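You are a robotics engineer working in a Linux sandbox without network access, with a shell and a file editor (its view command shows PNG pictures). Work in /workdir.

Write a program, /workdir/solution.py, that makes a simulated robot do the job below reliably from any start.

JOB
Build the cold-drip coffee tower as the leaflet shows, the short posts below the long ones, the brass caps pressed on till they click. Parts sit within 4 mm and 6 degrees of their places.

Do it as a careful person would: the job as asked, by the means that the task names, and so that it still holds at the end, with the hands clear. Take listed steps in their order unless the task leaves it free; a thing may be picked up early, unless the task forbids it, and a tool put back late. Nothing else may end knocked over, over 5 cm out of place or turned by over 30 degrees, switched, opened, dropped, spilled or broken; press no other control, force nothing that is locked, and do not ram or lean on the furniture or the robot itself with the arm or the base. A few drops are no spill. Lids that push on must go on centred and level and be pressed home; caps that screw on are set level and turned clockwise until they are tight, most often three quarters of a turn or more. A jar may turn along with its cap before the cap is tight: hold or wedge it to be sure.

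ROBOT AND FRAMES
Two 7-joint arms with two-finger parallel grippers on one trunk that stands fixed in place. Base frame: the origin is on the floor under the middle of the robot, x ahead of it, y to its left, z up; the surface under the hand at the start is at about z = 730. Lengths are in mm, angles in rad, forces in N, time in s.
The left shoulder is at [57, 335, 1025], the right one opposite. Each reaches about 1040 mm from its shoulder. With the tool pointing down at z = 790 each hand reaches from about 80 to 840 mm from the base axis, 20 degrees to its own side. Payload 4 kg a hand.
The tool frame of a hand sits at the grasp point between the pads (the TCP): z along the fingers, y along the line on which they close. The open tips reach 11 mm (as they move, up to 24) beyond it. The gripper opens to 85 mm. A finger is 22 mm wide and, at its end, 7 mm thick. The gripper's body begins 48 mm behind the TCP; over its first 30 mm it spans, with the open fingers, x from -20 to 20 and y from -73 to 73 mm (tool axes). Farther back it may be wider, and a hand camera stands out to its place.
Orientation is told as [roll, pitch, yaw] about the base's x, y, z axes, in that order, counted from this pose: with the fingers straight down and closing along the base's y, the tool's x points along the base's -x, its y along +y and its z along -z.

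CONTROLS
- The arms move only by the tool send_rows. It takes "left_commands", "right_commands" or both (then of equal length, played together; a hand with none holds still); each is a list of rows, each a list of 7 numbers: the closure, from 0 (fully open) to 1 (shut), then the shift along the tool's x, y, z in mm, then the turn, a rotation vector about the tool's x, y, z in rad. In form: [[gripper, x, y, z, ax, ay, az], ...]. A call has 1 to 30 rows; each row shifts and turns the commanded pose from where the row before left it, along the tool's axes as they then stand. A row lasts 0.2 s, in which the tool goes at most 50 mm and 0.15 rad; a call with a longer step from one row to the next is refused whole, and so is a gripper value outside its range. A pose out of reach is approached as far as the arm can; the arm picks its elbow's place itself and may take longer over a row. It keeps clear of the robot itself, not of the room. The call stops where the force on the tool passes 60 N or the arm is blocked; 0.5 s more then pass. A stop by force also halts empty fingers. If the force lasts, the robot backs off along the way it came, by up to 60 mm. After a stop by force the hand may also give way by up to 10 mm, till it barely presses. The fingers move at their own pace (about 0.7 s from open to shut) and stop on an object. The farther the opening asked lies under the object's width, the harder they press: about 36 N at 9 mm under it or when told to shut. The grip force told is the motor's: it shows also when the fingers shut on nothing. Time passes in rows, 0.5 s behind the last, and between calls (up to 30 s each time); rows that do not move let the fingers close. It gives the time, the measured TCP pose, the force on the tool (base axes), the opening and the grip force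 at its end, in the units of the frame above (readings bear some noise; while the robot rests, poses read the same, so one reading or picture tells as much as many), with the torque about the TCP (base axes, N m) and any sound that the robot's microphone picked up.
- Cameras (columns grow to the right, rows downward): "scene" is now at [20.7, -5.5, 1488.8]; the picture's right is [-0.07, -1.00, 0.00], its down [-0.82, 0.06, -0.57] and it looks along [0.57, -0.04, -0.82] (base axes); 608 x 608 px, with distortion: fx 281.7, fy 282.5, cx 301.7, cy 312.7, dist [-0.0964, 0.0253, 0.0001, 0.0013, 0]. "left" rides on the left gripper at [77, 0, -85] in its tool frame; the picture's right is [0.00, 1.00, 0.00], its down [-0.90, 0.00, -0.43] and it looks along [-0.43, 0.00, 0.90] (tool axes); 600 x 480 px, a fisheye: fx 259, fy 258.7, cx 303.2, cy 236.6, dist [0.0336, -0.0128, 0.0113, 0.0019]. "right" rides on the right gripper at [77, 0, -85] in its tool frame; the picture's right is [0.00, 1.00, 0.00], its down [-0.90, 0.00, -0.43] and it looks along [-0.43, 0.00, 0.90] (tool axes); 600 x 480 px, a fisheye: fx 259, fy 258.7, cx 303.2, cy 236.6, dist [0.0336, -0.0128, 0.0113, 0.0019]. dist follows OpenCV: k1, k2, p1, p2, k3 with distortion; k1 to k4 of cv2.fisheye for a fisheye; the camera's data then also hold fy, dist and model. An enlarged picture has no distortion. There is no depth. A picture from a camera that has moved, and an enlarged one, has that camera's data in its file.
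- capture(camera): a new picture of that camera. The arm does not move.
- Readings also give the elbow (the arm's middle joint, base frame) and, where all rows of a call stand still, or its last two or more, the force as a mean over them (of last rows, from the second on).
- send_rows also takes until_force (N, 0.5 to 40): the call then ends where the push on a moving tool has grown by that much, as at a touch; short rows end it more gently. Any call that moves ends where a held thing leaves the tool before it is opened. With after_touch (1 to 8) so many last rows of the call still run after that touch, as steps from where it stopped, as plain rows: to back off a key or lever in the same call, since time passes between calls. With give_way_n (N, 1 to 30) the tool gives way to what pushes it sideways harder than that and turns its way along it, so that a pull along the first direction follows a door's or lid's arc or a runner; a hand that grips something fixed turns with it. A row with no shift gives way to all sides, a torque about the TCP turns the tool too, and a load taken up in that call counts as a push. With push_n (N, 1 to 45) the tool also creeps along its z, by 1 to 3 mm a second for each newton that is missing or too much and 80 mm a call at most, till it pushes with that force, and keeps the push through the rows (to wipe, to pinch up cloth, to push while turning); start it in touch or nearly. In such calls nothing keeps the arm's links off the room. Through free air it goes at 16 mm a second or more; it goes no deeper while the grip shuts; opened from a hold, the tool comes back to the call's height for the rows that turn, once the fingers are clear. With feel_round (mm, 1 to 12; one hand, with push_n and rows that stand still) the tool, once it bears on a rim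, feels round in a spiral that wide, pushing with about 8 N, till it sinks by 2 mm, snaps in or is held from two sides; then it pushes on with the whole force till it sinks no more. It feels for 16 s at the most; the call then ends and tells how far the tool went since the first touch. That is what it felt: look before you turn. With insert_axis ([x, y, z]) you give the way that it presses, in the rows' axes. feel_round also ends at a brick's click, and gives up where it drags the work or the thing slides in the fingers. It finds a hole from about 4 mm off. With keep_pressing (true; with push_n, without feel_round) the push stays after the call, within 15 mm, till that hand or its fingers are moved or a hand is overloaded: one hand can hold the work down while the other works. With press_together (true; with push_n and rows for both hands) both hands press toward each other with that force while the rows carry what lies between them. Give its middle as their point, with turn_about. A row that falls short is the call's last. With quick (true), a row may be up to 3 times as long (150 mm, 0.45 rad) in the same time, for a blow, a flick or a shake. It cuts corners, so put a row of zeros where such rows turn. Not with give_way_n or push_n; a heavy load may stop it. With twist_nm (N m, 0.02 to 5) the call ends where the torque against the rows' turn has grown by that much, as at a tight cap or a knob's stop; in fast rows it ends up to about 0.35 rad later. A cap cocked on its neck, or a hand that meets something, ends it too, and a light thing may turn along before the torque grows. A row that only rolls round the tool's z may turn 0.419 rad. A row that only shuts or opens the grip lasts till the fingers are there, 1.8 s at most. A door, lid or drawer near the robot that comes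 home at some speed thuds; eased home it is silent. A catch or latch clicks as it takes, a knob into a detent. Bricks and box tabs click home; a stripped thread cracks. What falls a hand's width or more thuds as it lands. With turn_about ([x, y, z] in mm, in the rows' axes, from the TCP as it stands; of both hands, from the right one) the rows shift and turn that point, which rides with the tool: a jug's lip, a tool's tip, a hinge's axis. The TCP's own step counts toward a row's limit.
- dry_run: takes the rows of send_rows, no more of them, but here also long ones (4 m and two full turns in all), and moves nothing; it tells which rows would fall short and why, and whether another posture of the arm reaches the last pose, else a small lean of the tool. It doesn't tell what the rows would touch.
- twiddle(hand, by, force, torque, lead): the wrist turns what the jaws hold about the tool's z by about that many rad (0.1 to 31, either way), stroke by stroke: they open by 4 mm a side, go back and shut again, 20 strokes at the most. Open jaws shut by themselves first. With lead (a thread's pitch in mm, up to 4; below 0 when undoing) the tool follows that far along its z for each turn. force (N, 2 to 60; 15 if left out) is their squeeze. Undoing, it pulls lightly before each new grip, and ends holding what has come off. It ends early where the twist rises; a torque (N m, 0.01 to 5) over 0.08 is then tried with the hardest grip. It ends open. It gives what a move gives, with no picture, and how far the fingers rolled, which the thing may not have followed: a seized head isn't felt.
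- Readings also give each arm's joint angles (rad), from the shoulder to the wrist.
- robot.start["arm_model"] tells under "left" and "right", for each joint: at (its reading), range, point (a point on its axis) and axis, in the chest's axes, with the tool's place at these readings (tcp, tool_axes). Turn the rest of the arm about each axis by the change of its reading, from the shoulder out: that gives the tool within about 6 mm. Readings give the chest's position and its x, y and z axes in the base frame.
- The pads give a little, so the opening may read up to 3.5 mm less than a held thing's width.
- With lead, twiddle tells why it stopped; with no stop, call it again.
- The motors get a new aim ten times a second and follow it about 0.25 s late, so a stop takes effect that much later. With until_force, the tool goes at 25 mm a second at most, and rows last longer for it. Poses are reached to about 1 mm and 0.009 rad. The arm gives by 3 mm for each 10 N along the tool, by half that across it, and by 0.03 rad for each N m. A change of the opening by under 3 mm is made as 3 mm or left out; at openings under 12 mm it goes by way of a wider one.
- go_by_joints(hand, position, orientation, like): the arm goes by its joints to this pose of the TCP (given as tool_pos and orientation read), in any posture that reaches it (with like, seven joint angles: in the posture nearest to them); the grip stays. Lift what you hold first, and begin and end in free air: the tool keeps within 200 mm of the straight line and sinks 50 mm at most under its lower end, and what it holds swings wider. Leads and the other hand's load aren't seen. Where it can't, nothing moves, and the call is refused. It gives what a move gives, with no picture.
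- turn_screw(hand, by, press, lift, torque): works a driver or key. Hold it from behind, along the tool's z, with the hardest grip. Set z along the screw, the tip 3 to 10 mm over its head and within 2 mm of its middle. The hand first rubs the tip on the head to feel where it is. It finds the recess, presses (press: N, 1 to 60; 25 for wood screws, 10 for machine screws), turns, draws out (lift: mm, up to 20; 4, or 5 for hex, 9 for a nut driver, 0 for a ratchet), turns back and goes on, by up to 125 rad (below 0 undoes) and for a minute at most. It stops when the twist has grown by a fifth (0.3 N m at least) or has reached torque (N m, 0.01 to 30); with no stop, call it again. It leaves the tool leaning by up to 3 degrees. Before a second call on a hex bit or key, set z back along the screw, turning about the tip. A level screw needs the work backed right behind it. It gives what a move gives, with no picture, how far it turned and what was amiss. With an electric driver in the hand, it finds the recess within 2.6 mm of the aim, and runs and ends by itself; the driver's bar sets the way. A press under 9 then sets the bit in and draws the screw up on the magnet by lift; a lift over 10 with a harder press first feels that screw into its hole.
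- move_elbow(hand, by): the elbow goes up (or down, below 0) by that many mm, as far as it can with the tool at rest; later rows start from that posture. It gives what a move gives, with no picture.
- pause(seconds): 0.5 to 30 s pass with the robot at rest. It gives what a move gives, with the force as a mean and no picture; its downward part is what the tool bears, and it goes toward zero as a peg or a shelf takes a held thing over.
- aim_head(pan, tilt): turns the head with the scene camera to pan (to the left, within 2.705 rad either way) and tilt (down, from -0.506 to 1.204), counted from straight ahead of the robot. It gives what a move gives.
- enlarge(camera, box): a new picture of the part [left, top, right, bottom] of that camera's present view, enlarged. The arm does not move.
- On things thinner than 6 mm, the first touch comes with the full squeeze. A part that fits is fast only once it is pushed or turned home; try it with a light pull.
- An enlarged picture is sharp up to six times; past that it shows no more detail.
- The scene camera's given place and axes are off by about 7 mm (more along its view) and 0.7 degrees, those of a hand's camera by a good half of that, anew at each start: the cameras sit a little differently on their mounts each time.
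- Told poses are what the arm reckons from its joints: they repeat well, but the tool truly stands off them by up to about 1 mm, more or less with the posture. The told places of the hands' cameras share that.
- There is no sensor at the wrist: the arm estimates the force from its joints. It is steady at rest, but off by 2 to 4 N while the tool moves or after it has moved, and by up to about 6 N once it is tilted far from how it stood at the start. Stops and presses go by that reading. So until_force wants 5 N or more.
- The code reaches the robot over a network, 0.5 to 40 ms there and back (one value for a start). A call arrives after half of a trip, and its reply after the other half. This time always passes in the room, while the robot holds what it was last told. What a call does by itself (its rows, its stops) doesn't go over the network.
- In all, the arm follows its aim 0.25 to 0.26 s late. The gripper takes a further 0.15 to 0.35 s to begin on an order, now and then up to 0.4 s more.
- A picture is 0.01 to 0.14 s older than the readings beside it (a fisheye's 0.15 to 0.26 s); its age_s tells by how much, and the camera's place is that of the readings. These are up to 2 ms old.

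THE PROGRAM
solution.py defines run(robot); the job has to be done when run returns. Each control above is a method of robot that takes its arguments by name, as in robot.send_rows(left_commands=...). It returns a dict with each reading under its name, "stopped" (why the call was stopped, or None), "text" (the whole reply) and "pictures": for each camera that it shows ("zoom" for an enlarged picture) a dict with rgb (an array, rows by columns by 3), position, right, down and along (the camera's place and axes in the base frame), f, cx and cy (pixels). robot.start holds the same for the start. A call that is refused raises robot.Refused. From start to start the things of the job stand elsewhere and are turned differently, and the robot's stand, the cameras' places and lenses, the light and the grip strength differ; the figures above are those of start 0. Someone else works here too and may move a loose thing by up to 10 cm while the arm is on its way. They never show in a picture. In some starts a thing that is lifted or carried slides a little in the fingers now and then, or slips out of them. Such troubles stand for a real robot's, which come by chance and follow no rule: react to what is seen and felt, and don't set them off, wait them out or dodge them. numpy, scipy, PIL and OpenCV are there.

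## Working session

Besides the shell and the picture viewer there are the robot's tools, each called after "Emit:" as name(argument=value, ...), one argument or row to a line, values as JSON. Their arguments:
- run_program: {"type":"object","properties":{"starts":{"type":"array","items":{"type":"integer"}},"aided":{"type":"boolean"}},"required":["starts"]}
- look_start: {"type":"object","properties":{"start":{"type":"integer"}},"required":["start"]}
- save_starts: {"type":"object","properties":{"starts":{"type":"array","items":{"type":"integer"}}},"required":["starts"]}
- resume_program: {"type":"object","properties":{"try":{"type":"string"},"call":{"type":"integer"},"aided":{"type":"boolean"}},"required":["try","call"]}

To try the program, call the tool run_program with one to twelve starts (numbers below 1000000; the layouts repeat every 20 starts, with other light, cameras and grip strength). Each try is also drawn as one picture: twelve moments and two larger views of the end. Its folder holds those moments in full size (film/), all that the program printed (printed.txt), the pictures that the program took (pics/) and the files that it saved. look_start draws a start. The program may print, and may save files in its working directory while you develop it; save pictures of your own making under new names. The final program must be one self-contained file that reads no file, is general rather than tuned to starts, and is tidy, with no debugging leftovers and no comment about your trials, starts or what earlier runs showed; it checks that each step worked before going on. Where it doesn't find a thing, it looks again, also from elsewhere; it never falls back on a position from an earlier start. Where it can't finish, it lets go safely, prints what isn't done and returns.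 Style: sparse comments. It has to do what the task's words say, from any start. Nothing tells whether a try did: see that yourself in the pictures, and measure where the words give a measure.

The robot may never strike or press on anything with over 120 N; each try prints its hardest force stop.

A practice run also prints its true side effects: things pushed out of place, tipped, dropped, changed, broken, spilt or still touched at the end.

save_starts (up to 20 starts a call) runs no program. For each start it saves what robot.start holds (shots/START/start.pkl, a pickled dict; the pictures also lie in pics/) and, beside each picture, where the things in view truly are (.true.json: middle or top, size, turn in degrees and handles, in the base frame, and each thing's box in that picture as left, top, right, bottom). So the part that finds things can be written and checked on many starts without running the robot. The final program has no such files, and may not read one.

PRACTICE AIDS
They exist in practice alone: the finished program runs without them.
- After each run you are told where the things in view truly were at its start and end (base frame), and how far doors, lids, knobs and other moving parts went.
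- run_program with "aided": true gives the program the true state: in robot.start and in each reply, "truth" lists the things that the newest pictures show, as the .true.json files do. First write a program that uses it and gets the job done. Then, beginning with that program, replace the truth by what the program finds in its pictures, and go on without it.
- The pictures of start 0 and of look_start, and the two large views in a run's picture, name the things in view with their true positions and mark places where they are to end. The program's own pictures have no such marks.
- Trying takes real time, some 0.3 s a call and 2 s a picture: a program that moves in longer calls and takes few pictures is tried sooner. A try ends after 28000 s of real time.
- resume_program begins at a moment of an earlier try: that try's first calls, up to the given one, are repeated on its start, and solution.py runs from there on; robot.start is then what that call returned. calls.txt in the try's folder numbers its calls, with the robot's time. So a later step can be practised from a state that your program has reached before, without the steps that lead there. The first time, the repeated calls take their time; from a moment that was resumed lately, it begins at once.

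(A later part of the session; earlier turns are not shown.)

```bash
cd /workdir && cat src/7_planning.py
```

```text
# ---------------------------------------------------------------- choosing a grasp

@dataclass(eq=False)
class Grip:
    width: float
    height: float           # of the grasp point on the part's axis
    depth: float            # how far the finger tips reach past that point
    leans: tuple            # angles in degrees between the fingers and the axis
    spare: float = 7        # room on each side of the open fingers
    offset: float = 0       # of the grasp point along the line of closing
    cost: float = 0

    @property
    def opening(self):
        return min(self.width + 2 * self.spare, FULL_GAP)

    def tool(self, lean, spin):
        """The tool's pose in the part's frame."""
        return pose([0, self.offset, self.height], leaning(0, np.radians(lean), spin)) \
            @ pose([0, 0, self.depth - tip_reach(self.width)])


GRIPS = {
    SHORT_POST: [Grip(20, 82, 14, (20, 30, 40, 60, 75)), Grip(20, 75, 5, (70, 60), cost=8)],
    LONG_POST: [Grip(20, 118, 14, (20, 30, 40, 60, 75)), Grip(20, 105, 5, (70, 60), cost=8)],
    CARAFE: [Grip(68, 24, 10, (55, 65, 45)), Grip(47.5, 80, 10, (30, 20, 45, 60, 90), cost=5)],
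    CYLINDER: [Grip(54, 70, 14, (35, 25, 45, 60, 75))],
    FILTER: [Grip(14, 78, 7, (20, 10, 30, 45), spare=6), Grip(14, 78, 2, (60, 75), spare=6, cost=12)],
    VALVE: [Grip(52, 42, 6, (25, 35, 15, 45), spare=6), Grip(52, 46, 5, (60,), spare=6, cost=8)],
    FLASK: [Grip(71, 56, 10, (60, 70, 80)), Grip(43, 108, 6, (35, 45, 25, 60), cost=5)],
    STOPPER: [Grip(14, 25, 4.5, (30, 20, 40), spare=6), Grip(50, 12, 5, (45, 60, 75), cost=8)],
    CAP: [Grip(19, 16.5, 5, (70, 80, 60), spare=6)],
    SHELF: [Grip(68, 1 + 11 * np.sin(np.radians(lean)), 0, (lean,), spare=9, offset=offset, cost=lean / 5)
            for lean in (0, 6, 12, 18, 24, 30) for offset in (-51, 51)],
}
# Where else the fingers can close on a part that only has to be moved on the table: widths and heights.
WAISTS = {
    SHORT_POST: [(20, h) for h in (12, 35, 60, 88)], LONG_POST: [(20, h) for h in (12, 45, 75, 100, 128)],
    CARAFE: [(68, 14), (68, 24), (47.5, 80)], CYLINDER: [(54, h) for h in (25, 50, 75)],
    FILTER: [(14, 78), (46, 2)], VALVE: [(52, 37), (52, 43), (38, 25)], FLASK: [(71, 46), (71, 58), (43, 106)],
    STOPPER: [(50, 11), (14, 25), (37, 2)], CAP: [(19, 9), (19, 15)], SHELF: [],
}
SPINS = np.arange(24) * np.pi / 12
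LOOK_BACK, LEAVE_BACK, LIFT, HOVER = 80.0, 60.0, 60.0, 22.0
DETOUR_COST = 12


def fits_round(shape, grip, lean):
    """Whether the hand can come in and close so without meeting the part elsewhere."""
    solid = Obstacles(cylinders=[(pose(), *c) for c in shape.hull])
    tools = np.array([grip.tool(lean, spin) for spin in (0, np.pi)])
    way_in = np.concatenate([backed(tools, distance) for distance in (0, 15, 30, 45)])
    return solid.hand_clearance(way_in, hand_balls(grip.opening)).min() > 1.5 \
        and solid.hand_clearance(tools, hand_balls(grip.width)).min() > -1.5


@cache
def grips_for(shape, final):
    """The grips that put a part on the tower, or else all that can move it."""
    grips = list(GRIPS[shape])
    for width, height in () if final else WAISTS[shape]:
        for depth, cost in ((3 + width / 9, 5), (1, 11)):
            grip = Grip(width, height, depth, (), cost=cost + abs(height - shape.height / 2) / 12)
            grips += [replace(grip, leans=(lean,)) for lean in range(15, 180, 15) if fits_round(shape, grip, lean)]
    return grips + [replace(grip, spare=3, cost=grip.cost + 10) for grip in grips if not shape.flat]


@dataclass
class Seat:
    """Where a part is to go: its pose there, how deep it goes in, and the parts that take it."""
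    frame: np.ndarray
    depth: float
    takers: list
    mouth: np.ndarray       # points on the rims or pins that it has to meet
    cost: float = 0

    def holds(self, part, slack):
        return np.linalg.norm((part.frame - self.frame)[:3, 3]) < slack and part.frame[2, 2] > 0.99


@dataclass
class Plan:
    cost: float
    taking_cost: float
    arm: Arm
    grip: Grip
    on_part: np.ndarray     # the tool's pose in the part's frame
    posture: np.ndarray     # for the look before the grasp
    seat: Seat = None


def backed(tool, distance):
    return tool @ pose([0, 0, -distance])


def crowding(obstacles, paths, balls, least=2.0):
    """A cost for how near the hand comes to things along each path."""
    room = obstacles.hand_clearance(paths, balls).min(-1)
    return np.where(room > least, 12 * np.maximum(0, 1 - room / 22) ** 2, np.inf)


def path_costs(arm, paths, balls, obstacles, allowed=True):
    """The cost and first posture for each path of tool poses."""
    cost, q = np.where(allowed, np.zeros(len(paths)), np.inf), np.zeros((len(paths), 7))
    some = np.flatnonzero(cost < np.inf)
    if len(some):
        cost[some], postures = arm.postures(paths[some][:, [0, len(paths[0]) // 2, -1]], obstacles)
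        q[some], some = postures[:, 0], some[cost[some] < np.inf]
    if len(some):
        cost[some] += crowding(obstacles, paths[some], balls)
    return cost, q


def clears_table(tools, grip):
    half = grip.opening / 2 + 6
    tips = np.array([(x, y, tip_reach(grip.width)) for x in (-11, 11) for y in (-half, half)])
    rest = hand_balls(grip.opening)[PAD_BALLS:]
    return (carry(tools, tips)[..., 2].min(-1) > TABLE_Z + 0.6) \
        & ((carry(tools, rest[:, :3])[..., 2] - rest[:, 3]).min(-1) > TABLE_Z + 5)


def taking(arm, part, grip, on_part):
    """Costs and first postures for taking a part with the tool at these poses on it."""
    tools = part.frame @ on_part
    paths = np.stack([backed(tools, LOOK_BACK), backed(tools, LOOK_BACK / 3), tools,
                      raised(tools, LIFT / 3), raised(tools, LIFT)], 1)
    return path_costs(arm, paths, hand_balls(grip.opening), arm.obstacles(part, top=False), clears_table(tools, grip))


def placing(arm, part, grip, hold, seat):
    """Costs, first postures and the part's spins for all ways to set a part so held on its seat."""
    spins = SPINS[::8] if part.shape is SHELF else SPINS
    tools = seat.frame @ spun(spins) @ inverse(hold)
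    paths = np.stack([raised(tools, seat.depth + HOVER), raised(tools, seat.depth / 2), tools,
                      backed(tools, LEAVE_BACK / 3), backed(tools, LEAVE_BACK)], 1)
    obstacles = arm.obstacles(part, *[taker for taker, _ in seat.takers if taker.shape is not BASE], top=False)
    return *path_costs(arm, paths, hand_balls(grip.opening), obstacles, clears_table(raised(tools, 2), grip)), spins


def ways_to_take(arms, part, final, attempt=0):
    """Plans without a seat, the best one for each grip; failed attempts shuffle their costs."""
    plans, rng = [], np.random.default_rng(attempt)
    spins = (np.pi,) if part.shape is CAP and final else (np.pi, 0)
    for arm, grip in product(arms, grips_for(part.shape, final)):
        across = max(0, -arm.side * part.frame[1, 3]) / 60
        for (rank, lean), spin in product(enumerate(grip.leans), spins):
            on_part = spun(SPINS) @ grip.tool(lean, spin)
            first, q = taking(arm, part, grip, on_part)
            cost = first + grip.cost + rank + across + 6 * (spin == 0) + 3 * attempt * rng.random(len(SPINS))
            alike = [np.arange(k, len(SPINS), 8) for k in range(8)] if part.shape is SHELF else [np.arange(len(SPINS))]
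            for k in [some[cost[some].argmin()] for some in alike if cost[some].min() < np.inf]:
                plans.append(Plan(cost[k], first[k], arm, grip, on_part[k], q[k]))
    return plans


def best_plan(ways, part, seats, limit=np.inf):
    """The cheapest way to take a part and set it on one of the seats, if there is one under the limit."""
    best = None
    for way, seat in sorted(product(ways, seats), key=lambda pair: pair[0].cost + pair[1].cost):
        if way.cost + seat.cost + 2 > limit:
            break
        cost = way.cost + seat.cost + placing(way.arm, part, way.grip, inverse(way.on_part), seat)[0].min()
        if cost < limit:
            best, limit = replace(way, cost=cost, seat=seat), cost
    return best


def table_seat(frame, cost=0):
    return Seat(frame, 34, [], frame[None, :3, 3], cost)


def spare_seats(room, part):
    """Roomy spots on the table for a part, best standing, or else with its top toward the robot."""
    frame, (deep, wide) = room.table
    grid = product(np.arange(80 - deep, -40, 20), np.arange(130 - wide, wide - 80, 20), [0])
    spots = carry(frame, np.array(list(grid)))
    space = room.obstacles(part, top=False).distance(spots + 15 * UP) - part.shape.radius
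    worth = np.minimum(space, 80) - np.abs(spots[:, 0] - 540) / 10 - np.abs(np.abs(spots[:, 1]) - 230) / 15 \
        + np.minimum(np.linalg.norm(spots - room.base.frame[:3, 3], axis=1), 260) / 5
    best = [np.where(side * spots[:, 1] > 0, worth, -999).argmax() for side in (1, -1)]
    best = sorted([k for k in best if space[k] > 15], key=lambda k: -worth[k])
    rests = resting_poses(part.shape)[part.shape is CAP:]
    rests += [tipped(part.shape, 1.45)] if part.shape in (VALVE, STOPPER) else []
    return [table_seat(shifted(spun(np.pi + yaw) @ rest, spots[k]), 4 * tilt_of(rest) + 4 * abs(yaw) + rank)
            for rest in rests[:1 if part.shape.flat else None] for yaw in ((0, 1.4, -1.4) if is_lying(rest) else (0,))
            for rank, k in enumerate(best)]


def onward_cost(arms, part, spare, seat):
    """What it would cost to bring a part from a spare seat to its own."""
    frame, part.frame = part.frame, spare.frame
    plan = best_plan(ways_to_take(arms, part, True), part, [seat])
    part.frame = frame
    return plan.cost if plan else 60 + 20 * tilt_of(spare.frame) + 200 * (np.abs(frame - spare.frame).max() < 25)


def plan_move(arms, part, seat, attempt=0):
    """The best way to bring a part to its seat, or else, or if it has none, to a spare one."""
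    plan = seat and best_plan(ways_to_take(arms, part, True, attempt), part, [seat])
    if not plan or plan.cost > DETOUR_COST + 18:
        ways, spares = ways_to_take(arms, part, False, attempt), spare_seats(arms[0].room, part)
        for spare in spares if ways and seat else ():
            spare.cost += DETOUR_COST + onward_cost(arms, part, spare, seat)
        plan = best_plan(ways, part, spares, plan.cost if plan else np.inf) or plan
    if not plan:
        raise Cornered(f'no hand can take the {part.shape.name} there')
    return plan


def blocking(arms, part, seat):
    """The loose neighbour that has to go before a cornered part can be taken."""
    loose = [p for p in arms[0].room.standing(part)
             if p.shape is not BASE and not p.built and np.linalg.norm(p.middle - part.middle) < 110 + p.shape.size]
    loose.sort(key=lambda p: np.linalg.norm(p.middle - part.middle) - p.shape.size)
    try:
        for neighbour in loose[:4]:
            neighbour.lost = True
            with suppress(Cornered):
                plan_move(arms, part, seat)
                return neighbour
    finally:
        for neighbour in loose:
            neighbour.lost = False
    raise Cornered(f'no hand can take the {part.shape.name} there')


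def peeking(arm, goal, seat, posture):
    """A tool pose near the one over the seat from which the camera sees the seat past the held part."""
    over, radius = raised(goal, seat.depth + HOVER) @ inverse(arm.hold), arm.load.shape.radius
    shifts = np.array([turn(2, way) @ [far * (radius + 12), 0, high] for way in SPINS[::2]
                       for far in (0.4, 0.8, 1.3, 1.8) for high in (0, 40)])
    tools, balls, obstacles = shifted(over, shifts), arm.balls(), arm.obstacles()
    eyes = (tools @ arm.mount)[:, :3, 3]
    seen = np.array([in_sight(eye, seat.mouth, moved_balls(tool, balls)).mean() for eye, tool in zip(eyes, tools)])
    paths = np.stack([tools, shifted(over, shifts / 2)], 1)
    cost, q = arm.postures(paths, obstacles, near=posture)
    cost += crowding(obstacles, paths, balls, least=5) / 2 + np.linalg.norm(shifts, axis=1) / 15 - 25 * seen
    return (tools[cost.argmin()], q[cost.argmin(), 0]) if cost.min() < np.inf else (over, posture)
```

```bash
cd /workdir && cat src/9_building.py
```

```text
# ---------------------------------------------------------------- building

@dataclass
class Step:
    shape: Shape
    height: float           # of the part's foot over the table
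    depth: float            # how far it goes into or over what takes it
    takers: list            # the steps whose parts take it; BASE for the base
    post: int = None        # which of the three post places it has


STEPS = [Step(CARAFE, 20, 4, [BASE]), *[Step(SHORT_POST, 20, 18, [BASE], k) for k in range(3)],
         Step(SHELF, 120, 28, [1, 2, 3]), Step(CYLINDER, 120, 12, [4]), Step(FILTER, 137, 73, [5]),
         *[Step(LONG_POST, 132, 16, [1 + k], k) for k in range(3)],
         Step(SHELF, 272, 28, [7, 8, 9]), *[Step(CAP, 284, 16, [7 + k], k) for k in range(3)],
         Step(VALVE, 252, 32, [10]), Step(FLASK, 288, 12, [14]), Step(STOPPER, 390, 8, [15])]
ATTEMPTS = 10
# Where a part that sticks is tried next: ahead of the hand and to its left.
PROBES = [(0, 0), (2, 0), (-2, 0), (0, 2), (0, -2), (4, 0), (-4, 0), (2.5, 2.5), (2.5, -2.5), (-2.5, 2.5), (-2.5, -2.5)]


class Builder:
    def __init__(self, robot):
        self.link, self.room = Link(robot), Room()
        self.arms = left, right = [Arm(self.link, name, self.room) for name in ('left', 'right')]
        left.other, right.other = right, left
        self.surveyor = Surveyor(self.link, self.room, self.arms)
        self.built, self.post_places, self.origin = {BASE: self.room.base}, None, []
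        self.done = 0

    # ---- taking

    def approach(self, part, seat, attempt):
        """Brings a hand before the part, measures the part from there and gives the plan that holds."""
        if part.rough:
            self.surveyor.inspect(part)
        for _ in range(4):
            plan, planned = plan_move(self.arms, part, seat, attempt), part.frame
            arm = plan.arm
            arm.travel(plan.posture)
            arm.open_to(plan.grip.opening)
            self.room.confirm(part, *locate(part, arm.look(surround(part, 25)), 20, self.room.standing(part)))
            if np.linalg.norm(rotation_between(planned, part.frame)) < 0.25 \
                    and taking(arm, part, plan.grip, plan.on_part[None])[0][0] < plan.taking_cost + 5:
                return plan
        raise Trouble(f'the {part.shape.name} looks different from each side')

    def take(self, part, plan):
        """Grips the part before the hand and lifts it."""
        arm, grip = plan.arm, plan.grip
        try:
            arm.move(backed(part.frame @ plan.on_part, 25))
            self.room.confirm(part, *settle(part, arm.look(surround(part, 8)), 3, self.room.standing(part)))
            if not arm.glide(part.frame @ plan.on_part, 6, until_force=8):
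                raise Trouble(f'the hand met something on its way to the {part.shape.name}')
            arm.open_to(0)
            view = arm.look(surround(part, 8))
            if abs(arm.gap - grip.width) > 6:
                raise Trouble(f'the fingers did not close on the {part.shape.name}')
            gripped, _ = settle(part, view, 3, [], (1.5, 1.5, 0, 0.005, 0.005, 0.03), (-0.04, 0, 0.04))
            arm.load, arm.grip, arm.hold = part, grip, inverse(view.tool) @ gripped
            self.origin = [] if part.taken else [table_seat(part.frame)]
            part.held = part.taken = True
            arm.move(raised(arm.aim, LIFT), 8)
            self.check_hold(arm, arm.look(surround(part, 12, arm.tool @ arm.hold)))
        except Trouble:
            if not arm.load:
                part.rough = True
                arm.open_to(grip.opening)
                arm.glide(backed(arm.aim, LEAVE_BACK))
            raise

    def fetch(self, part, seat, attempt):
        """Takes a part for its seat, unless it is on it; if need be, first moves a neighbour or turns the part."""
        for _ in range(5):
            try:
                plan = self.approach(part, seat, attempt)
            except Cornered:
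                part.rough = True
                self.set_aside(blocking(self.arms, part, seat), attempt)
                continue
            if seat.holds(part, 4):
                return plan.arm
            self.take(part, plan)
            if plan.seat is seat:
                return plan.arm
            self.put_down(plan.arm, [plan.seat])
        raise Trouble(f'the {part.shape.name} cannot be taken so that it goes on its seat')

    def set_aside(self, part, attempt):
        plan = self.approach(part, None, attempt)
        self.take(part, plan)
        self.put_down(plan.arm, [plan.seat])

    def check_hold(self, arm, view):
        """Measures how the part sits in the fingers; tells whether it has slid."""
        shape, believed, closing = arm.load.shape, view.tool @ arm.hold, view.tool[:3, 1]
        pinch = carry(view.tool, UP[None] * (tip_reach(arm.gap) - arm.grip.depth))[0]
        level = pose(pinch, turn(2, np.arctan2(-closing[0], closing[1])))
        in_pads, twist = level_grid(14, 1)[:, [0, 2, 1]] @ level[:3, :3].T, 0.02 * shape.flat
        tilts = level @ pose(axes=turn(1, np.arange(-6, 7) * 0.04)) @ inverse(level) @ believed
        slides = [([believed], np.outer(np.arange(15), -UP), (0, 0.5, 2, 0, 0, 0), 0.05),
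                  ([believed], in_pads, (2, 0.5, 2, 0.005, 0.01, twist), 0.1),
                  (tilts, in_pads, (2, 0.5, 2, 0.01, 0.04, twist), 0.15)]
        others = self.room.standing()
        fits = [(believed, rate(shape, believed, [view], others))]
        for frames, shifts, sigmas, doubt in slides:
            frame, fit = refine(shape, search(shape, frames, shifts, view, 1, others)[0], [view], sigmas, level, others)
            fits.append((frame, fit - doubt))
        frame = best_fit(fits)[0]
        arm.hold = inverse(view.tool) @ frame
        return np.abs(carry(frame - believed, shape.balls()[:, :3])).max() > 2

    # ---- setting down

    def aim_at(self, arm, view, goal, seat):
        """The goal, moved by as much as the view shows the takers to stand off their places."""
        held, offsets, missed = Part(arm.load.shape, view.tool @ arm.hold), [], False
        for taker, nominal in seat.takers:
            others = [*self.room.standing(taker), held]
            if len(outline(taker.shape, taker.frame, view, others)[0]) >= 30:
                frame, fit = settle(taker, view, 5, others, (1, 1, 0, 0, 0, 0.01))
                if fit < 0.6 * taker.shape.convincing:
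                    missed = True
                else:
                    taker.frame = frame
                    offsets.append(frame[:3, 3] - nominal[:3, 3] if len(seat.takers) > 1
                                   else (frame @ inverse(nominal) @ goal - goal)[:3, 3])
        if missed and not offsets:
            raise Trouble(f'the seat of the {held.shape.name} is not where it was')
        return shifted(goal, np.mean(offsets, 0) * [1, 1, 0]) if offsets else goal

    def line_up(self, arm, seat):
        """Holds the part just over its seat; gives the pose that it is to reach and how far it is off to the side."""
        part = arm.load
        for _ in range(4):
            cost, q, spins = placing(arm, part, arm.grip, arm.hold, seat)
            k = (cost + 0.5 * np.abs(q - arm.q).max(1)).argmin()
            if not np.isfinite(cost[k]):
                break
            goal = seat.frame @ spun(spins[k])
            tool, posture = peeking(arm, goal, seat, q[k])
            arm.travel(posture, tool)
            round_seat = [seat.mouth + shift for shift in level_grid(20, 20)]
            view = arm.look(np.vstack([surround(part, 6, arm.tool @ arm.hold), *round_seat]))
            if self.check_hold(arm, view):
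                continue
            goal = self.aim_at(arm, view, goal, seat)
            arm.move(raised(goal, seat.depth + HOVER) @ inverse(arm.hold))
            arm.jump(raised(goal, seat.depth + 8) @ inverse(arm.hold), arm.q)
            view = arm.look(surround(part, 10, arm.tool @ arm.hold))
            if not self.check_hold(arm, view):
                return goal, (view.tool @ arm.hold - goal)[:3, 3] * [1, 1, 0]
            arm.move(raised(arm.aim, HOVER))
        raise Trouble(f'the {part.shape.name} does not sit in the fingers as it should')

    def lower(self, arm, seat, goal, miss):
        """Lowers the held part, trying again a little to the side where it sticks; tells whether it is seated."""
        heading = turn(2, np.arctan2(arm.aim[1, 2], arm.aim[0, 2]))
        for probe in PROBES:
            tool = shifted(goal, heading @ [*probe, 0] - 0.7 * miss) @ inverse(arm.hold)
            arm.jump(raised(tool, seat.depth + 4), arm.q)
            arm.glide(raised(tool, -6), 4, until_force=12)
            arm.relax()
            view = arm.look(surround(arm.load, 10, arm.tool @ arm.hold))
            slid = self.check_hold(arm, view)
            height_left = (view.tool @ arm.hold - goal)[2, 3]
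            if height_left < min(4, 0.6 * seat.depth):
                return True
            arm.glide(raised(arm.aim, seat.depth + 10 - height_left), 8)
            if slid:
                return False
        raise Trouble(f'the {arm.load.shape.name} stuck on the way to its seat')

    def set_down(self, arm, seat):
        """Sets the held part on its seat and lets go."""
        part = arm.load
        for _ in range(3):
            goal, miss = self.line_up(arm, seat)
            if self.lower(arm, seat, goal, miss):
                part.frame, part.held, arm.load = goal, False, None
                return arm.open_to(arm.grip.opening)
        raise Trouble(f'the {part.shape.name} keeps sliding in the fingers')

    def withdraw(self, arm, part):
        """Backs the hand away from a part that it has let go, and checks that the part stays."""
        arm.glide(backed(arm.aim, LEAVE_BACK), 10)
        view, others = arm.look(surround(part, 10)), self.room.standing(part)
        frame, fit = refine(part.shape, part.frame, [view], (1, 1, 0, 0, 0, 0.01 * part.shape.flat), others=others)
        self.room.confirm(part, frame, 2 * fit)

    def press_home(self, arm, cap):
        """Presses on a cap with the side of the shut fingers till it clicks."""
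        axes, start = arm.aim[:3, :3], arm.aim
        side = -axes[:, 0] * np.sign(axes[2, 0])
        on_top = pose(cap.frame[:3, 3] + (CAP.height + 0.5) * UP - 11 * side - (tip_reach(0) - 14) * axes[:, 2], axes)
        arm.move(raised(start, CAP.height + 4))
        arm.opening = 0
        arm.move(raised(on_top, 6), 4)
        for force in (30, 40):
            if not self.has_clicked():
                arm.glide(raised(on_top, -force), 2.5, until_force=force)
                arm.relax()
        arm.glide(raised(on_top, 10))
        arm.glide(backed(arm.aim, LEAVE_BACK), 10)
        if not self.has_clicked():
            raise Trouble('the cap did not click')

    def has_clicked(self):
        sounds = [sound for sound in self.link.heard if sound in ('snap', 'click', 'pop')]
        return bool(sounds) and sounds[-1] != 'pop'

    def put_down(self, arm, seats):
        """Sets the load on the first of these seats that the hand can reach, or else on a spare one."""
        part = arm.load
        for seat in seats + sorted(spare_seats(self.room, part), key=lambda seat: seat.cost):
            if placing(arm, part, arm.grip, arm.hold, seat)[0].min() < np.inf:
                self.set_down(arm, seat)
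                part.rough = is_lying(seat.frame)
                return arm.glide(backed(arm.aim, LEAVE_BACK), 10)
        raise Trouble(f'there is no seat for the {part.shape.name}')

    def lay_down(self, arm):
        """Lowers a load onto a free spot, however it sits in the fingers, and lets go there."""
        part, balls = arm.load, moved_balls(arm.hold, arm.load.shape.balls())
        axes = [leaning(*angles) for angles in product(SPINS[::2], (0, 0.4, 0.8, 1.1), (np.pi, 0))]
        spots = [seat.frame[:3, 3] * [1, 1, 0] for seat in spare_seats(self.room, part)]
        tools = np.array([pose(spot, axes) for spot in spots]).reshape(-1, 4, 4)
        tools = raised(tools, TABLE_Z + 30 - (carry(tools, balls[:, :3])[..., 2] - balls[:, 3]).min(-1))
        cost, q = path_costs(arm, np.stack([tools, raised(tools, -30)], 1), hand_balls(FULL_GAP), arm.obstacles())
        cost += carry(tools @ arm.hold, UP[None] * part.shape.height / 2)[:, 0, 2]
        if not np.isfinite(cost).any():
            raise Trouble(f'there is no room to put the {part.shape.name} down')
        arm.travel(q[cost.argmin()])
        arm.glide(raised(arm.aim, -50), 4, until_force=8)
        arm.relax()
        part.frame, part.held, part.lost, arm.load = arm.tool @ arm.hold, False, True, None
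        arm.open_to(arm.gap + 14)
        arm.glide(backed(arm.aim, LEAVE_BACK), 10)

    def put_back(self):
        """Sets what a hand holds where it came from, or else on a free spot of the table."""
        for arm, seats in product(self.arms, (self.origin, [])):
            with suppress(Trouble):
                if arm.load:
                    self.put_down(arm, seats)
        for arm in self.arms:
            if arm.load:
                self.lay_down(arm)

    # ---- the steps

    def nominal(self, number):
        """Where a step's part belongs, given the base as it now stands."""
        if number is BASE:
            return self.room.base.frame
        step = STEPS[number]
        return self.room.base.frame @ pose(UP * step.height + (0 if step.post is None else self.post_places[step.post]))

    def seat_for(self, number):
        step, frame = STEPS[number], self.nominal(number)
        on_pins = step.shape is SHELF or step.post is not None
        rim = circle(5 if on_pins else step.shape.hull[0][0], step.depth, 8)[0]
        mouth = np.vstack([rim + place for place in POST_PLACES]) if step.shape is SHELF else rim
        return Seat(frame, step.depth, [(self.built[k], self.nominal(k)) for k in step.takers], carry(frame, mouth))

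    def choose(self, shape, seat, attempt):
        """A loose part of this shape: one on the seat, else one that was dropped, else the farthest."""
        loose = [p for p in self.room.parts if p.shape is shape and not p.built]
        for part in [p for p in loose if p.lost and (p.taken or all(other.lost for other in loose))][:1]:
            self.surveyor.hunt(part)
        found = sorted([p for p in loose if not p.lost], key=lambda p: (not p.taken, -p.frame[0, 3]))
        if not found:
            raise Trouble(f'the {shape.name} is nowhere to be seen')
        return next((p for p in found if seat.holds(p, 15)), found[attempt // 3 % len(found)])

    def do_step(self, number, attempt):
        if attempt:
            self.recover()
        seat = self.seat_for(number)
        part = self.choose(STEPS[number].shape, seat, attempt)
        arm = self.fetch(part, seat, attempt)
        try:
            if arm.load:
                self.link.heard = []
                self.set_down(arm, seat)
            (self.press_home if part.shape is CAP else self.withdraw)(arm, part)
        except Trouble:
            if part.lost and apart(part.frame, seat.frame) < 15:
                self.room.put(part, seat.frame, rough=True)
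            raise
        part.built, self.built[number] = True, part

    def recover(self):
        """Lets things come to rest, frees the hands and looks at the table and the tower again."""
        self.link.call('pause', seconds=1.5)
        base, was_holding = self.room.base.frame, any(arm.load for arm in self.arms)
        self.put_back()
        self.surveyor.find_base()
        if was_holding or self.room.base.frame is not base:
            self.surveyor.measure_base()

    def get_ready(self, attempt):
        for arm in self.arms if self.room.table is None else ():
            arm.jump(forward(arm.side, arm.rest)[0], arm.rest)
        self.surveyor.get_ready()
        self.post_places = POST_PLACES[np.argsort(-carry(self.room.base.frame, POST_PLACES)[:, 0])]
        if any(part.lost for part in self.room.parts):
            with suppress(Trouble):
                self.surveyor.survey(self.room.parts)

    def build(self):
        persist(self.get_ready)
        while self.done < len(STEPS):
            persist(partial(self.do_step, self.done))
            self.done += 1

    def stand_clear(self):
        """Puts back what a hand still holds and takes the hands away."""
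        for action in (self.put_back, *[arm.park for arm in self.arms]):
            with suppress(Trouble):
                action()


def persist(action):
    """Tries an action till it works, telling it how many attempts have failed."""
    for attempt in range(ATTEMPTS):
        try:
            return action(attempt)
        except Trouble as trouble:
            print(f'Trouble: {trouble}.')
    raise Trouble(f'{ATTEMPTS} attempts at a step failed')


def run(robot):
    builder = Builder(robot)
    try:
        builder.build()
        print('The tower is built.')
    except Trouble as trouble:
        print(f'Stopped: {trouble}. Not in place:', ', '.join(step.shape.name for step in STEPS[builder.done:]))
    builder.stand_clear()
```

```bash
cd /workdir && cat lg.sh; cat st.py; ./lg.sh 028_start76 425 470 220; ls runs/028_start76
```

```text
#!/bin/bash
# lg.sh RUN FROM TO : compact log between two call numbers
awk -v a=$2 -v b=$3 '{ if (match($0,/#[0-9]+/)) n=substr($0,RSTART+1,RLENGTH-1)+0; if (n>=a && n<=b) print }' runs/$1/log.txt | grep -v "STOCK .s \[\]" | sed 's/STOP the force on the tool changed.*/TOUCH/; s/  */ /g; s/\[ /[/g; s/\. / /g; s/\.\]/]/g; s/-0 /0 /g; s/-0\]/0]/g; s/ t[0-9]* / /' | cut -c1-${4:-170}
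"""load(run,name) -> builder with a dummy link"""
from viz import *
import core, pickle
np.set_printoptions(precision=2,suppress=True,linewidth=200)
def load(run,name):
    link=Link.__new__(Link);link.now={};link.heard=[];link.cameras=pickle.load(open('runs/%s/cameras.pkl'%run,'rb'))
    class U(pickle.Unpickler):
        def persistent_load(s,i): return {'shape':lambda:SH[i[1]],'link':lambda:link,'none':lambda:None,'class':lambda:getattr(core,i[1])}[i[0]]()
    n,b=U(open('runs/%s/state_%s.pkl'%(run,name),'rb')).load()
    return b
def put(arm,q,gap=30):
    T=forward(arm.side,q)[0];n=arm.link.now
    n[arm.name+'_tool_pos']=T[:3,3];n[arm.name+'_orientation']=Rotation.from_matrix(T[:3,:3]@FINGERS_DOWN).as_euler('xyz');n[arm.name+'_joint angles']=q;n[arm.name+'_finger_gap']=gap
 #425 l joints at [459.4 128.8 835.4] F [0 2 1] gap 0.0 g35 
 #426 l rows1 [0 0 0] at [459.4 128.8 835.4] F [1 1 1] gap 32.8 g0 
 locate 427 brass cap [467.2 119.4 739.4] moved [4.3 0.8 0 ] rot [0 0 -1.3] 0.94 ERR [-190.9 94.8 -288.6] tilt 0/90
 #428 l rows4 [0.5 -4.4 55.1] at [468.5 116.6 781.7] F [0 0 -1] gap 32.8 g0 
 settle 429 brass cap [467.5 119.6 739.4] moved [0.3 0.2 0 ] rot [0 0 0.4] 0.90 ERR [-190.6 95 -288.6] tilt 0/90
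 #430 l rows5 [-0.1 -0.3 25 ] [8] at [471 110.1 757.8] F [0 0 1] gap 32.8 g0 
 #431 l rows1 [0 0 0] at [471.1 110.1 757.9] F [0 0 1] gap 18.7 g42 
 settle 432 brass cap [468 119.8 739.4] moved [0.5 0.1 0 ] rot [0 0 2.6] 0.91 ERR [-189.6 95.3 -288.6] tilt 0/90
 #433 l rows8 [15.5 0 -58 ] at [470.4 110.8 805.4] F [1 2 -2] gap 0.0 g34 STOP the held thing left the tool; the commanded pose is now the measured o 
 #434 l rows1 [0 0 0] at [470.4 110.8 805.3] F [1 2 -2] gap 32.8 g0 
 #435 l rows5 [0 0 -60] at [465.1 125.9 863.6] F [0 0 -3] gap 32.8 g0 
!! call 435 Trouble: the brass cap slipped out of the fingers.
STATE 13_1 call 435 real 1985
 #437 l joints at [571.2 362.1 943.6] F [0 -1 -2] gap 32.8 g0 
 #438 l joints at [702.1 459 1306.4] F [0 -2 -1] gap 32.8 g0 
 SCENE 448
 STOCK 4s ['drip valve [590 -394 760]', 'brass cap [477 53 739] lying']
 #449 l joints at [650.8 294.4 945.6] F [0 2 -1] gap 32.8 g0 
 #450 l joints at [476.5 133.1 802.4] F [-1 1 -1] gap 32.8 g0 
 #451 l rows1 [0 0 0] at [477.1 132.6 802.7] F [-1 1 -1] gap 85.3 g0 
 #453 l joints at [652.6 296.7 944.1] F [-1 -2 -2] gap 85.3 g0 
 #454 l joints at [702.1 458.6 1306.6] F [0 -1 -3] gap 85.3 g0 
 #455 r joints at [629.6 -246.3 877.2] F [-1 -2 1] gap 85.3 g0 
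 #456 r joints at [437.3 -15.3 802.7] F [-2 -3 1] gap 85.3 g0 
 #457 r rows1 [0 0 0] at [437.5 -15.6 802.3] F [-2 -3 1] gap 85.3 g0 
 #459 r joints at [650 -272.3 914.7] F [-1 -1 0] gap 85.3 g0 
 #460 r joints at [713.4 -296.3 1305.7] F [-1 -2 0] gap 85.3 g0 
 #461 l joints at [690.1 324.2 953.6] F [-1 0 -2] gap 85.3 g0 
 #462 l joints at [557.5 192.5 811.5] F [0 3 -1] gap 85.3 g0 
 #463 l rows1 [0 0 0] at [557.6 192.5 811.5] F [0 3 -1] gap 85.3 g0 
 !! PIN [452, 458, 464] 27s 452 brass cap [477.4 39.4 739.4] moved [-3.7 -26.7 0 ] rot [0 0 178.9] 0.70 ERR [-180.2 39.9 -288.6] tilt 0/90
!! call 464 Trouble: no hand can take the brass cap there.
STATE 13_2 call 464 real 2091
 #466 l joints at [691.5 323.8 954 ] F [-1 1 -2] gap 85.3 g0 
 #467 l joints at [701.8 459.2 1306.2] F [-2 -1 -2] gap 85.3 g0 
 SCENE 477
 STOCK 1s ['drip valve [590 -394 760]']
calls.txt
cameras.pkl
film
film.png
fits.pkl
log.txt
pics
pins.pkl
printed.txt
solution.py
state_0.pkl
state_1.pkl
state_10.pkl
state_11.pkl
state_11_1.pkl
state_12.pkl
state_13.pkl
state_13_1.pkl
state_13_2.pkl
state_13_3.pkl
state_13_4.pkl
state_13_5.pkl
state_13_6.pkl
state_13_7.pkl
state_13_8.pkl
state_13_9.pkl
state_2.pkl
state_3.pkl
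state_4.pkl
state_5.pkl
state_6.pkl
state_7.pkl
state_8.pkl
state_9.pkl
views.pkl
```

```bash
cd /workdir && cat src/6_robot.py src/8_surveying.py
```

```text
# ---------------------------------------------------------------- driving the arms

SWIVELS = (-0.7, -0.35, 0.0, 0.3, 0.6, 0.9)


class Link:
    """The robot and its latest readings."""

    def __init__(self, robot):
        self.robot, self.now, self.cameras = robot, dict(robot.start), dict(robot.start['pictures'])
        self.heard = []

    def call(self, control, **arguments):
        try:
            reply = getattr(self.robot, control)(**arguments)
        except self.robot.Refused as refusal:
            raise Refusal(f'{control} was refused: {refusal}')
        self.now.update(reply)
        self.heard += re.findall(r'\w+', ' '.join(re.findall(r'heard:(.*)', reply['text'])))
        return reply

    def capture(self, camera):
        return self.call('capture', camera=camera)['pictures'][camera]

    def enlarge(self, camera, centre, size):
        """A square enlargement, moved as far as needed to lie within the camera's picture."""
        whole = np.array(self.cameras[camera]['rgb'].shape[1::-1])
        size = min(size, whole.min())
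        corner = np.clip(centre - size / 2, 0, whole - size)
        box = [int(v) for v in (*corner, *(corner + size))]
        return self.call('enlarge', camera=camera, box=box)['pictures']['zoom']


class Arm:
    def __init__(self, link, name, room):
        self.link, self.name, self.room, self.other = link, name, room, None
        self.side = 1 if name == 'left' else -1
        self.rest = np.array([-0.2 if name == 'left' else 0.05, 0.2, 0, 1.25, 0, 0.7, 1.2])
        self.fix, self.calibrated = np.zeros(6), False
        self.mounts = [inverse(self.tool) @ View(link.cameras[name], self.fix).told]
        self.aim, self.opening = self.tool, FULL_GAP
        self.load = self.hold = self.grip = None        # the part in the fingers, its pose in the tool frame, its grip

    def reading(self, what):
        return np.array(self.link.now[f'{self.name}_{what}'], float)

    @property
    def tool(self):
        axes = Rotation.from_euler('xyz', self.reading('orientation')).as_matrix() @ FINGERS_DOWN
        return pose(self.reading('tool_pos'), axes)

    @property
    def q(self):
        return self.reading('joint angles')

    @property
    def gap(self):
        return float(self.reading('finger_gap'))

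    @property
    def mount(self):
        """The camera's told pose in the tool frame, averaged over all pictures."""
        mean = np.mean(self.mounts, 0)
        return pose(mean[:3, 3], Rotation.from_matrix(mean[:3, :3]).as_matrix())

    def balls(self):
        return hand_balls(self.gap, self.load and moved_balls(self.hold, self.load.shape.balls()))

    def obstacles(self, *but, top=True):
        """The room and the other arm in its rest posture."""
        tool, joints = forward(self.other.side, self.other.rest)
        hand = np.vstack([BODY_BALLS[BODY_BALLS[:, 3] > 21], [(0, y, -30, 55) for y in (-25, 25)]])
        return self.room.obstacles(*but, arms=np.vstack([moved_balls(tool, hand), np.c_[link_balls(joints)]]), top=top)

    def postures(self, paths, obstacles, near=None):
        """For each path of tool poses the cost and joint angles of the best posture along it."""
        swivel, sign = (values.reshape(-1, 1, 1) for values in np.meshgrid(SWIVELS, (1, -1)))
        q = backward(self.side, np.broadcast_to(paths, (len(sign), *paths.shape)), swivel, sign)
        cost = (awkwardness(q) + 1.5 * (swivel - 0.1) ** 2 + 0.5 * (sign < 0)).max(-1)
        cost[~(np.abs(np.diff(q, axis=-2)).sum(-2).max(-1) < 1.2)] = np.inf
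        fit = np.isfinite(cost)
        if fit.any():
            room = obstacles.link_clearance(forward(self.side, q[fit])[1]).min(-1)
            cost[fit] += np.where(room > 15, np.maximum(0, 45 - room) / 4, np.inf) \
                + 0.3 * np.abs(q[fit][:, 0] - self.rest) @ [1, 1, 1, 0, 1, 0, 0.5]
            cost[fit] += 0 if near is None else 8 * np.abs(q[fit][:, 0] - near).max(1)
        best = cost.argmin(0), np.arange(len(paths))
        return cost[best], np.nan_to_num(q[best])

    def check_load(self):
        if self.load and (self.gap < 4 or 'left the tool' in str(self.link.now.get('stopped'))):
            part, self.load = self.load, None
            part.frame, part.held, part.lost = self.tool @ self.hold, False, True
            raise Trouble(f'the {part.shape.name} slipped out of the fingers')

    def jump(self, tool, like, splits=4):
        """One move by the joints; one that is refused is made in halves, and a short one by rows."""
        angles = Rotation.from_matrix(tool[:3, :3] @ FINGERS_DOWN).as_euler('xyz')
        try:
            reply = self.link.call('go_by_joints', hand=self.name, position=tool[:3, 3].tolist(),
                                   orientation=angles.tolist(), like=like.tolist())
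        except Refusal:
            if np.abs(like - self.q).max() < 0.2:
                return self.move(tool)
            if not splits:
                raise
            halfway = (self.q + like) / 2
            self.jump(forward(self.side, halfway)[0], halfway, splits - 1)
            return self.jump(tool, like, splits - 1)
        self.aim = self.tool if reply['stopped'] else tool
        self.check_load()
        if reply['stopped']:
            raise Trouble(f'the {self.name} arm was stopped: {reply["stopped"]}')

    def travel(self, goal, tool=None):
        """Goes to a posture along a clear route."""
        self.other.park()
        self.follow(goal, tool)

    def follow(self, goal, tool=None):
        route = find_route(self.side, self.q, goal, self.balls(), self.obstacles(), self.rest, self.load is not None)
        legs = [q for a, b in zip(route, route[1:]) for q in short_legs(self.side, a, b)]
        for q in legs:
            self.jump(tool if q is legs[-1] and tool is not None else forward(self.side, q)[0], q)

    def park(self):
        if np.abs(self.q - self.rest).max() > 0.15:
            self.follow(self.rest)

    def rows(self, steps, **options):
        rows = [[1 - self.opening / FULL_GAP, *map(float, step)] for step in steps]
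        return self.link.call('send_rows', **{f'{self.name}_commands': rows}, **options)

    def glide(self, goal, stride=15.0, **options):
        """Moves straight to a tool pose; tells whether it got there without a stop."""
        shift, swing = goal[:3, 3] - self.aim[:3, 3], rotation_between(self.aim, goal)
        count = int(min(max(np.linalg.norm(shift) / stride, np.linalg.norm(swing) / 0.06) + 1, 30))
        axes = [self.aim[:3, :3] @ Rotation.from_rotvec(swing * k / count).as_matrix() for k in range(count)]
        reply = self.rows([np.r_[shift @ a, swing] / count for a in axes], **options)
        self.aim = self.tool if reply['stopped'] else goal
        self.check_load()
        return not reply['stopped']

    def move(self, goal, stride=15.0):
        if not self.glide(goal, stride):
            raise Trouble(f'the {self.name} hand met something')

    def relax(self):
        """Stops pressing on whatever the hand bears on."""
        self.glide(self.tool)

    def open_to(self, gap):
        self.opening = float(np.clip(gap, 0, FULL_GAP))
        self.rows(np.zeros((1, 6)))

    def look(self, points=None, settle=True):
        """A view from the hand's camera, enlarged to the given points; its tool is the hand's exact pose."""
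        if settle:
            time.sleep(0.5)
        if points is None:
            picture = self.link.capture(self.name)
        else:
            whole = View(self.link.cameras[self.name], self.fix)
            whole.frame = self.tool @ self.mount @ nudge(self.fix)
            pixels = np.clip(whole.project(points), 0, whole.image.shape[1::-1])
            low, high = pixels.min(0), pixels.max(0)
            picture = self.link.enlarge(self.name, (low + high) / 2, max(*(high - low), 100))
        view = View(picture, self.fix, moved_balls(self.tool, finger_balls(self.gap)))
        self.mounts.append(inverse(self.tool) @ view.told)
        view.tool = view.told @ inverse(self.mount)
        self.check_load()
        return view


def surround(part, margin, frame=None):
    """Points round a part, to frame a picture of it."""
    rims = [circle(radius + margin, z, 30)[0]
            for radius, low, high in part.shape.hull for z in (low - margin / 2, high + margin / 2)]
    return carry(part.frame if frame is None else frame, np.vstack(rims))


def calibrate(sightings, sigmas, part_sigma):
    """The camera's fix that best explains sightings (view, part, pose as seen); the parts are moved too."""
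    parts = list({part: 0 for _, part, _ in sightings})
    marks = []
    for view, part, seen in sightings:
        points, tangents = outline(part.shape, seen, view, spacing=20)
        pixels, normals = in_picture(view, seen, points, tangents)
        marks.append((view, parts.index(part), points, pixels, normals, view.scale(seen[:3, 3])))

    def placed(x, k):
        dx, dy, yaw = x[6 + 3 * k:9 + 3 * k] * part_sigma
        return shifted(parts[k].frame, [dx, dy, 0]) @ spun(yaw / 60)

    def misses(x):
        for view, k, points, pixels, normals, scale in marks:
            view.frame = view.told @ nudge(x[:6] * sigmas)
            yield ((view.project(carry(placed(x, k), points)) - pixels) * normals).sum(1) / scale

    def costs(x, slack):
        softened = [miss / (1 + (miss / slack) ** 2) ** 0.25 * 15 / len(miss) ** 0.5 for miss in misses(x)]
        return np.concatenate([x] + softened)

    x = np.zeros(6 + 3 * len(parts))
    for slack in (10, 0.4):
        x = least_squares(costs, x, args=(slack,)).x
    error = np.median(np.abs(np.concatenate(list(misses(x)))))
    return x[:6] * sigmas, {part: placed(x, k) for k, part in enumerate(parts)}, error


# ---------------------------------------------------------------- surveying

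# The views of the base that calibrate a hand's camera: change of heading, lean, spin, distance.
CALIBRATION_VIEWS = [(0, 0.55, 1, 230), (0, 0.35, 1, 130), (0, 0.3, 0.5, 150), (0, 0.3, 1.5, 150), (-0.6, 0.65, 1, 150)]
HAND_CAMERA_SIGMAS = np.array([3, 3, 6, 0.006, 0.006, 0.006])
SCENE_CAMERA_SIGMAS = np.array([7, 7, 20, 0.012, 0.012, 0.012])


def align(picture, fix, anchors, guesses):
    """The fix of the head's camera that brings measured parts, which it shows near the guesses, onto their places."""
    for _ in range(5):
        view, sightings = View(picture, fix), []
        for part in anchors:
            seen, fit = settle(Part(part.shape, guesses[part]), view, 5, [], (3, 3, 6, 0, 0, 0.05))
            if fit > 0.5:
                sightings.append((view, part, turned_like(seen, part.frame)))
        if not sightings:
            break
        fix, _, error = calibrate(sightings, SCENE_CAMERA_SIGMAS, 0.01)
        guesses = {part: part.frame for part in anchors}
        if error < 0.12 and len(sightings) == len(anchors):
            break
    return fix


class Surveyor:
    """Calibrates the cameras and keeps the room's contents up to date."""

    def __init__(self, link, room, arms):
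        self.link, self.room, self.arms = link, room, arms
        self.scene_fix, self.overview = np.zeros(6), None

    def scene_view(self):
        """The whole table with the arms out of the way, joined from enlargements by the head's camera."""
        for arm in self.arms:
            arm.park()
        self.link.call('aim_head', pan=0, tilt=0.92)
        time.sleep(0.5)
        self.overview = self.link.capture('scene')
        whole = View(self.overview, self.scene_fix)
        if self.room.table is None:
            self.room.furnish(whole)
        frame, (deep, wide) = self.room.table
        corners = [(x, y, z) for x in (-deep, 0.7 * deep) for y in (-wide, wide) for z in (0, 60)]
        pixels = whole.project(carry(frame, np.array(corners)))
        size, low, high = 0.44 * whole.picture['f'], pixels.min(0) - 4, pixels.max(0) + 4
        u, v = (np.linspace(a + size / 2, b - size / 2, int((b - a) / (0.92 * size)) + 1) for a, b in zip(low, high))
        return View(stitch([self.link.enlarge('scene', np.array([a, b]), size) for a in u for b in v]), self.scene_fix)

    @staticmethod
    def face(arm, target, swing, lean, spin, distance, clearance=45):
        """Points the hand at a target from a distance, or from higher up if need be; tells whether it could."""
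        x, y = target[:2] - [59, arm.side * 335]
        axes = leaning(np.arctan2(y, x) + arm.side * swing, lean, spin * np.pi)
        tools, obstacles = raised(backed(pose(target, axes), distance), np.arange(0, 150, 15.0)), arm.obstacles()
        cost, q = arm.postures(tools[:, None], obstacles)
        usable = (cost < 12) & (obstacles.hand_clearance(tools, arm.balls()) > clearance)
        if usable.any():
            arm.travel(q[usable.argmax(), 0])
        return usable.any()

    def calibrate_hand(self, arm):
        """Finds how the hand's camera sits from views of the base and the shelves, and gives the parts so measured."""
        room, base, sightings = self.room, self.room.base, []
        for stance in CALIBRATION_VIEWS:
            if not self.face(arm, base.frame[:3, 3] + 40 * UP, *stance, clearance=45 if sightings else 75):
                continue
            for part in room.standing():
                if part.shape.flat and unit(part.middle - arm.tool[:3, 3]) @ (arm.tool @ arm.mount)[:3, 2] > 0.55:
                    known = any(part is s[1] for s in sightings)
                    view = arm.look(surround(part, 15 if known else 35), settle=part is base)
                    measure, reach = (settle, 15) if known else (locate, 40)
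                    frame, fit = measure(part, view, reach, room.standing(part), (3, 3, 3, 0.01, 0.01, 0.05))
                    if fit > 0.6:
                        part.frame = part.frame if known else pose([*frame[:2, 3], TABLE_Z], turn(2, yaw_of(frame)))
                        sightings.append((view, part, frame))
                    elif part is base and sum(s[1] is base for s in sightings) < 3:
                        raise Trouble('the base is not where it was')
        if sum(s[1] is base for s in sightings) < 3:
            raise Trouble(f'the {arm.name} camera did not get enough views of the base')
        fix, frames, error = calibrate(sightings, HAND_CAMERA_SIGMAS, 10)
        if error > 0.5:
            raise Trouble(f'the views of the {arm.name} camera do not agree')
        arm.fix, arm.calibrated = fix, True
        for part, frame in frames.items():
            room.put(part, frame)
        return list(frames)

    def calibrate_scene(self, anchors, first_frames):
        """Finds how the head's camera sits from parts that a hand has measured, and takes stock afresh."""
        room, picture = self.room, self.scene_view().picture
        self.scene_fix = align(picture, self.scene_fix, anchors, first_frames)
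        for part in room.standing(*anchors):
            part.frame, part.lost = None, True
        room.furnish(View(self.overview, self.scene_fix))
        room.take_stock(View(picture, self.scene_fix))

    def get_ready(self):
        left, right = self.arms
        self.find_base()
        if not left.calibrated:
            first_frames = {part: part.frame for part in self.room.standing()}
            self.calibrate_scene(self.calibrate_hand(left), first_frames)
        self.calibrate_hand(right)

    def survey(self, wanted):
        """Looks the table over again, and through the hands' cameras while a wanted part stays lost."""
        self.room.hunches = {}
        self.room.take_stock(self.scene_view())
        frame, (deep, wide) = self.room.table
        spots = list(carry(frame, np.array([(x * deep, y * wide, 0) for x in (-0.6, 0.1) for y in (-0.65, 0, 0.65)])))
        spots = [p.middle * [1, 1, 0] + TABLE_Z * UP for p in wanted if p.lost and p.frame is not None] + spots
        for spot in spots:
            for arm in sorted(self.arms, key=lambda arm: -arm.side * spot[1]):
                if any(p.lost for p in wanted) and not arm.load and self.face(arm, spot, 0, 0.6, 1, 270, clearance=75):
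                    self.room.take_stock(arm.look(), recheck=False)

    def find_base(self):
        self.survey([self.room.base])
        if self.room.base.lost:
            raise Trouble('the base is nowhere to be seen')

    def hunt(self, part):
        """Searches for a lost part; if no view shows it, looks closely where it fell and at the likeliest spot."""
        last = part.frame
        self.survey([part])
        guesses = [self.room.hunches[part][1]] if part in self.room.hunches else []
        if part.taken:
            guesses.insert(0, raised(last, TABLE_Z + part.shape.radius / 2 - part.shape.lowest(last)))
        for guess in guesses:
            if part.lost:
                self.room.put(part, guess, rough=True)
                with suppress(Trouble):
                    self.inspect(part)
        if part.lost:
            part.frame = last

    def vantages(self, part):
        """Costs, arms, postures and lines of sight for the places from which a hand can look at a part."""
        axes = np.array([leaning(heading, lean) for heading in SPINS[::2] for lean in (0.2, 0.6, 0.9, 1.15)])
        tools = np.concatenate([backed(pose(part.middle, axes), distance + part.shape.size) for distance in (85, 160)])
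        probes, others = carry(part.frame, part.shape.balls()[:, :3]), self.room.standing(part)
        for arm in self.arms:
            obstacles, eyes = arm.obstacles(), (tools @ arm.mount)[:, :3, 3]
            cost, q = arm.postures(tools[:, None], obstacles)
            cost[obstacles.hand_clearance(tools, hand_balls(FULL_GAP)) < 35] = np.inf
            for k in np.flatnonzero(cost < 14):
                covered, sight = hidden(probes[::1 + len(probes) // 20], eyes[k], others).mean(), eyes[k] - part.middle
                yield cost[k] + 30 * covered + np.linalg.norm(sight) / 40, arm, q[k, 0], unit(sight)

    def inspect(self, part):
        """Measures a roughly known part in close views from three sides."""
        options, views, sights = list(self.vantages(part)), [], []
        frame_points = part.middle + (part.shape.size + 35) * np.vstack([np.eye(3), -np.eye(3)])

        def burden(option):
            cost, arm, posture, sight = option
            sameness = sum(max(0, 0.8 - np.linalg.norm(sight - earlier)) for earlier in sights)
            return cost + 1.5 * np.abs(posture - arm.q).max() + 60 * sameness

        for _ in range(3 if options else 0):
            _, arm, posture, sight = min(options, key=burden)
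            arm.travel(posture)
            arm.open_to(FULL_GAP)
            views.append(arm.look(frame_points))
            sights.append(sight)
        others = self.room.standing(part)
        self.room.confirm(part, *pin_down(part, views, others, self.room.obstacles(part)) if views else (None, 0))

    def measure_base(self):
        """Finds the base, and with it the tower, in a close view by an empty hand."""
        base, tower = self.room.base, self.room.tower()
        others = [p for p in self.room.standing(base) if not (p.built and p.shape is SHORT_POST)]
        for arm in [arm for arm in self.arms if not arm.load]:
            for lean, distance in ((0.8, 200), (1.05, 230), (0.55, 230)):
                if self.face(arm, base.frame[:3, 3] + 40 * UP, 0, lean, 1, distance):
                    frame, fit = locate(tower, arm.look(surround(tower, 35)), 30, others)
                    if fit > 0.5:
                        return self.room.put(base, frame)
        raise Trouble('the base is not where it was')
```

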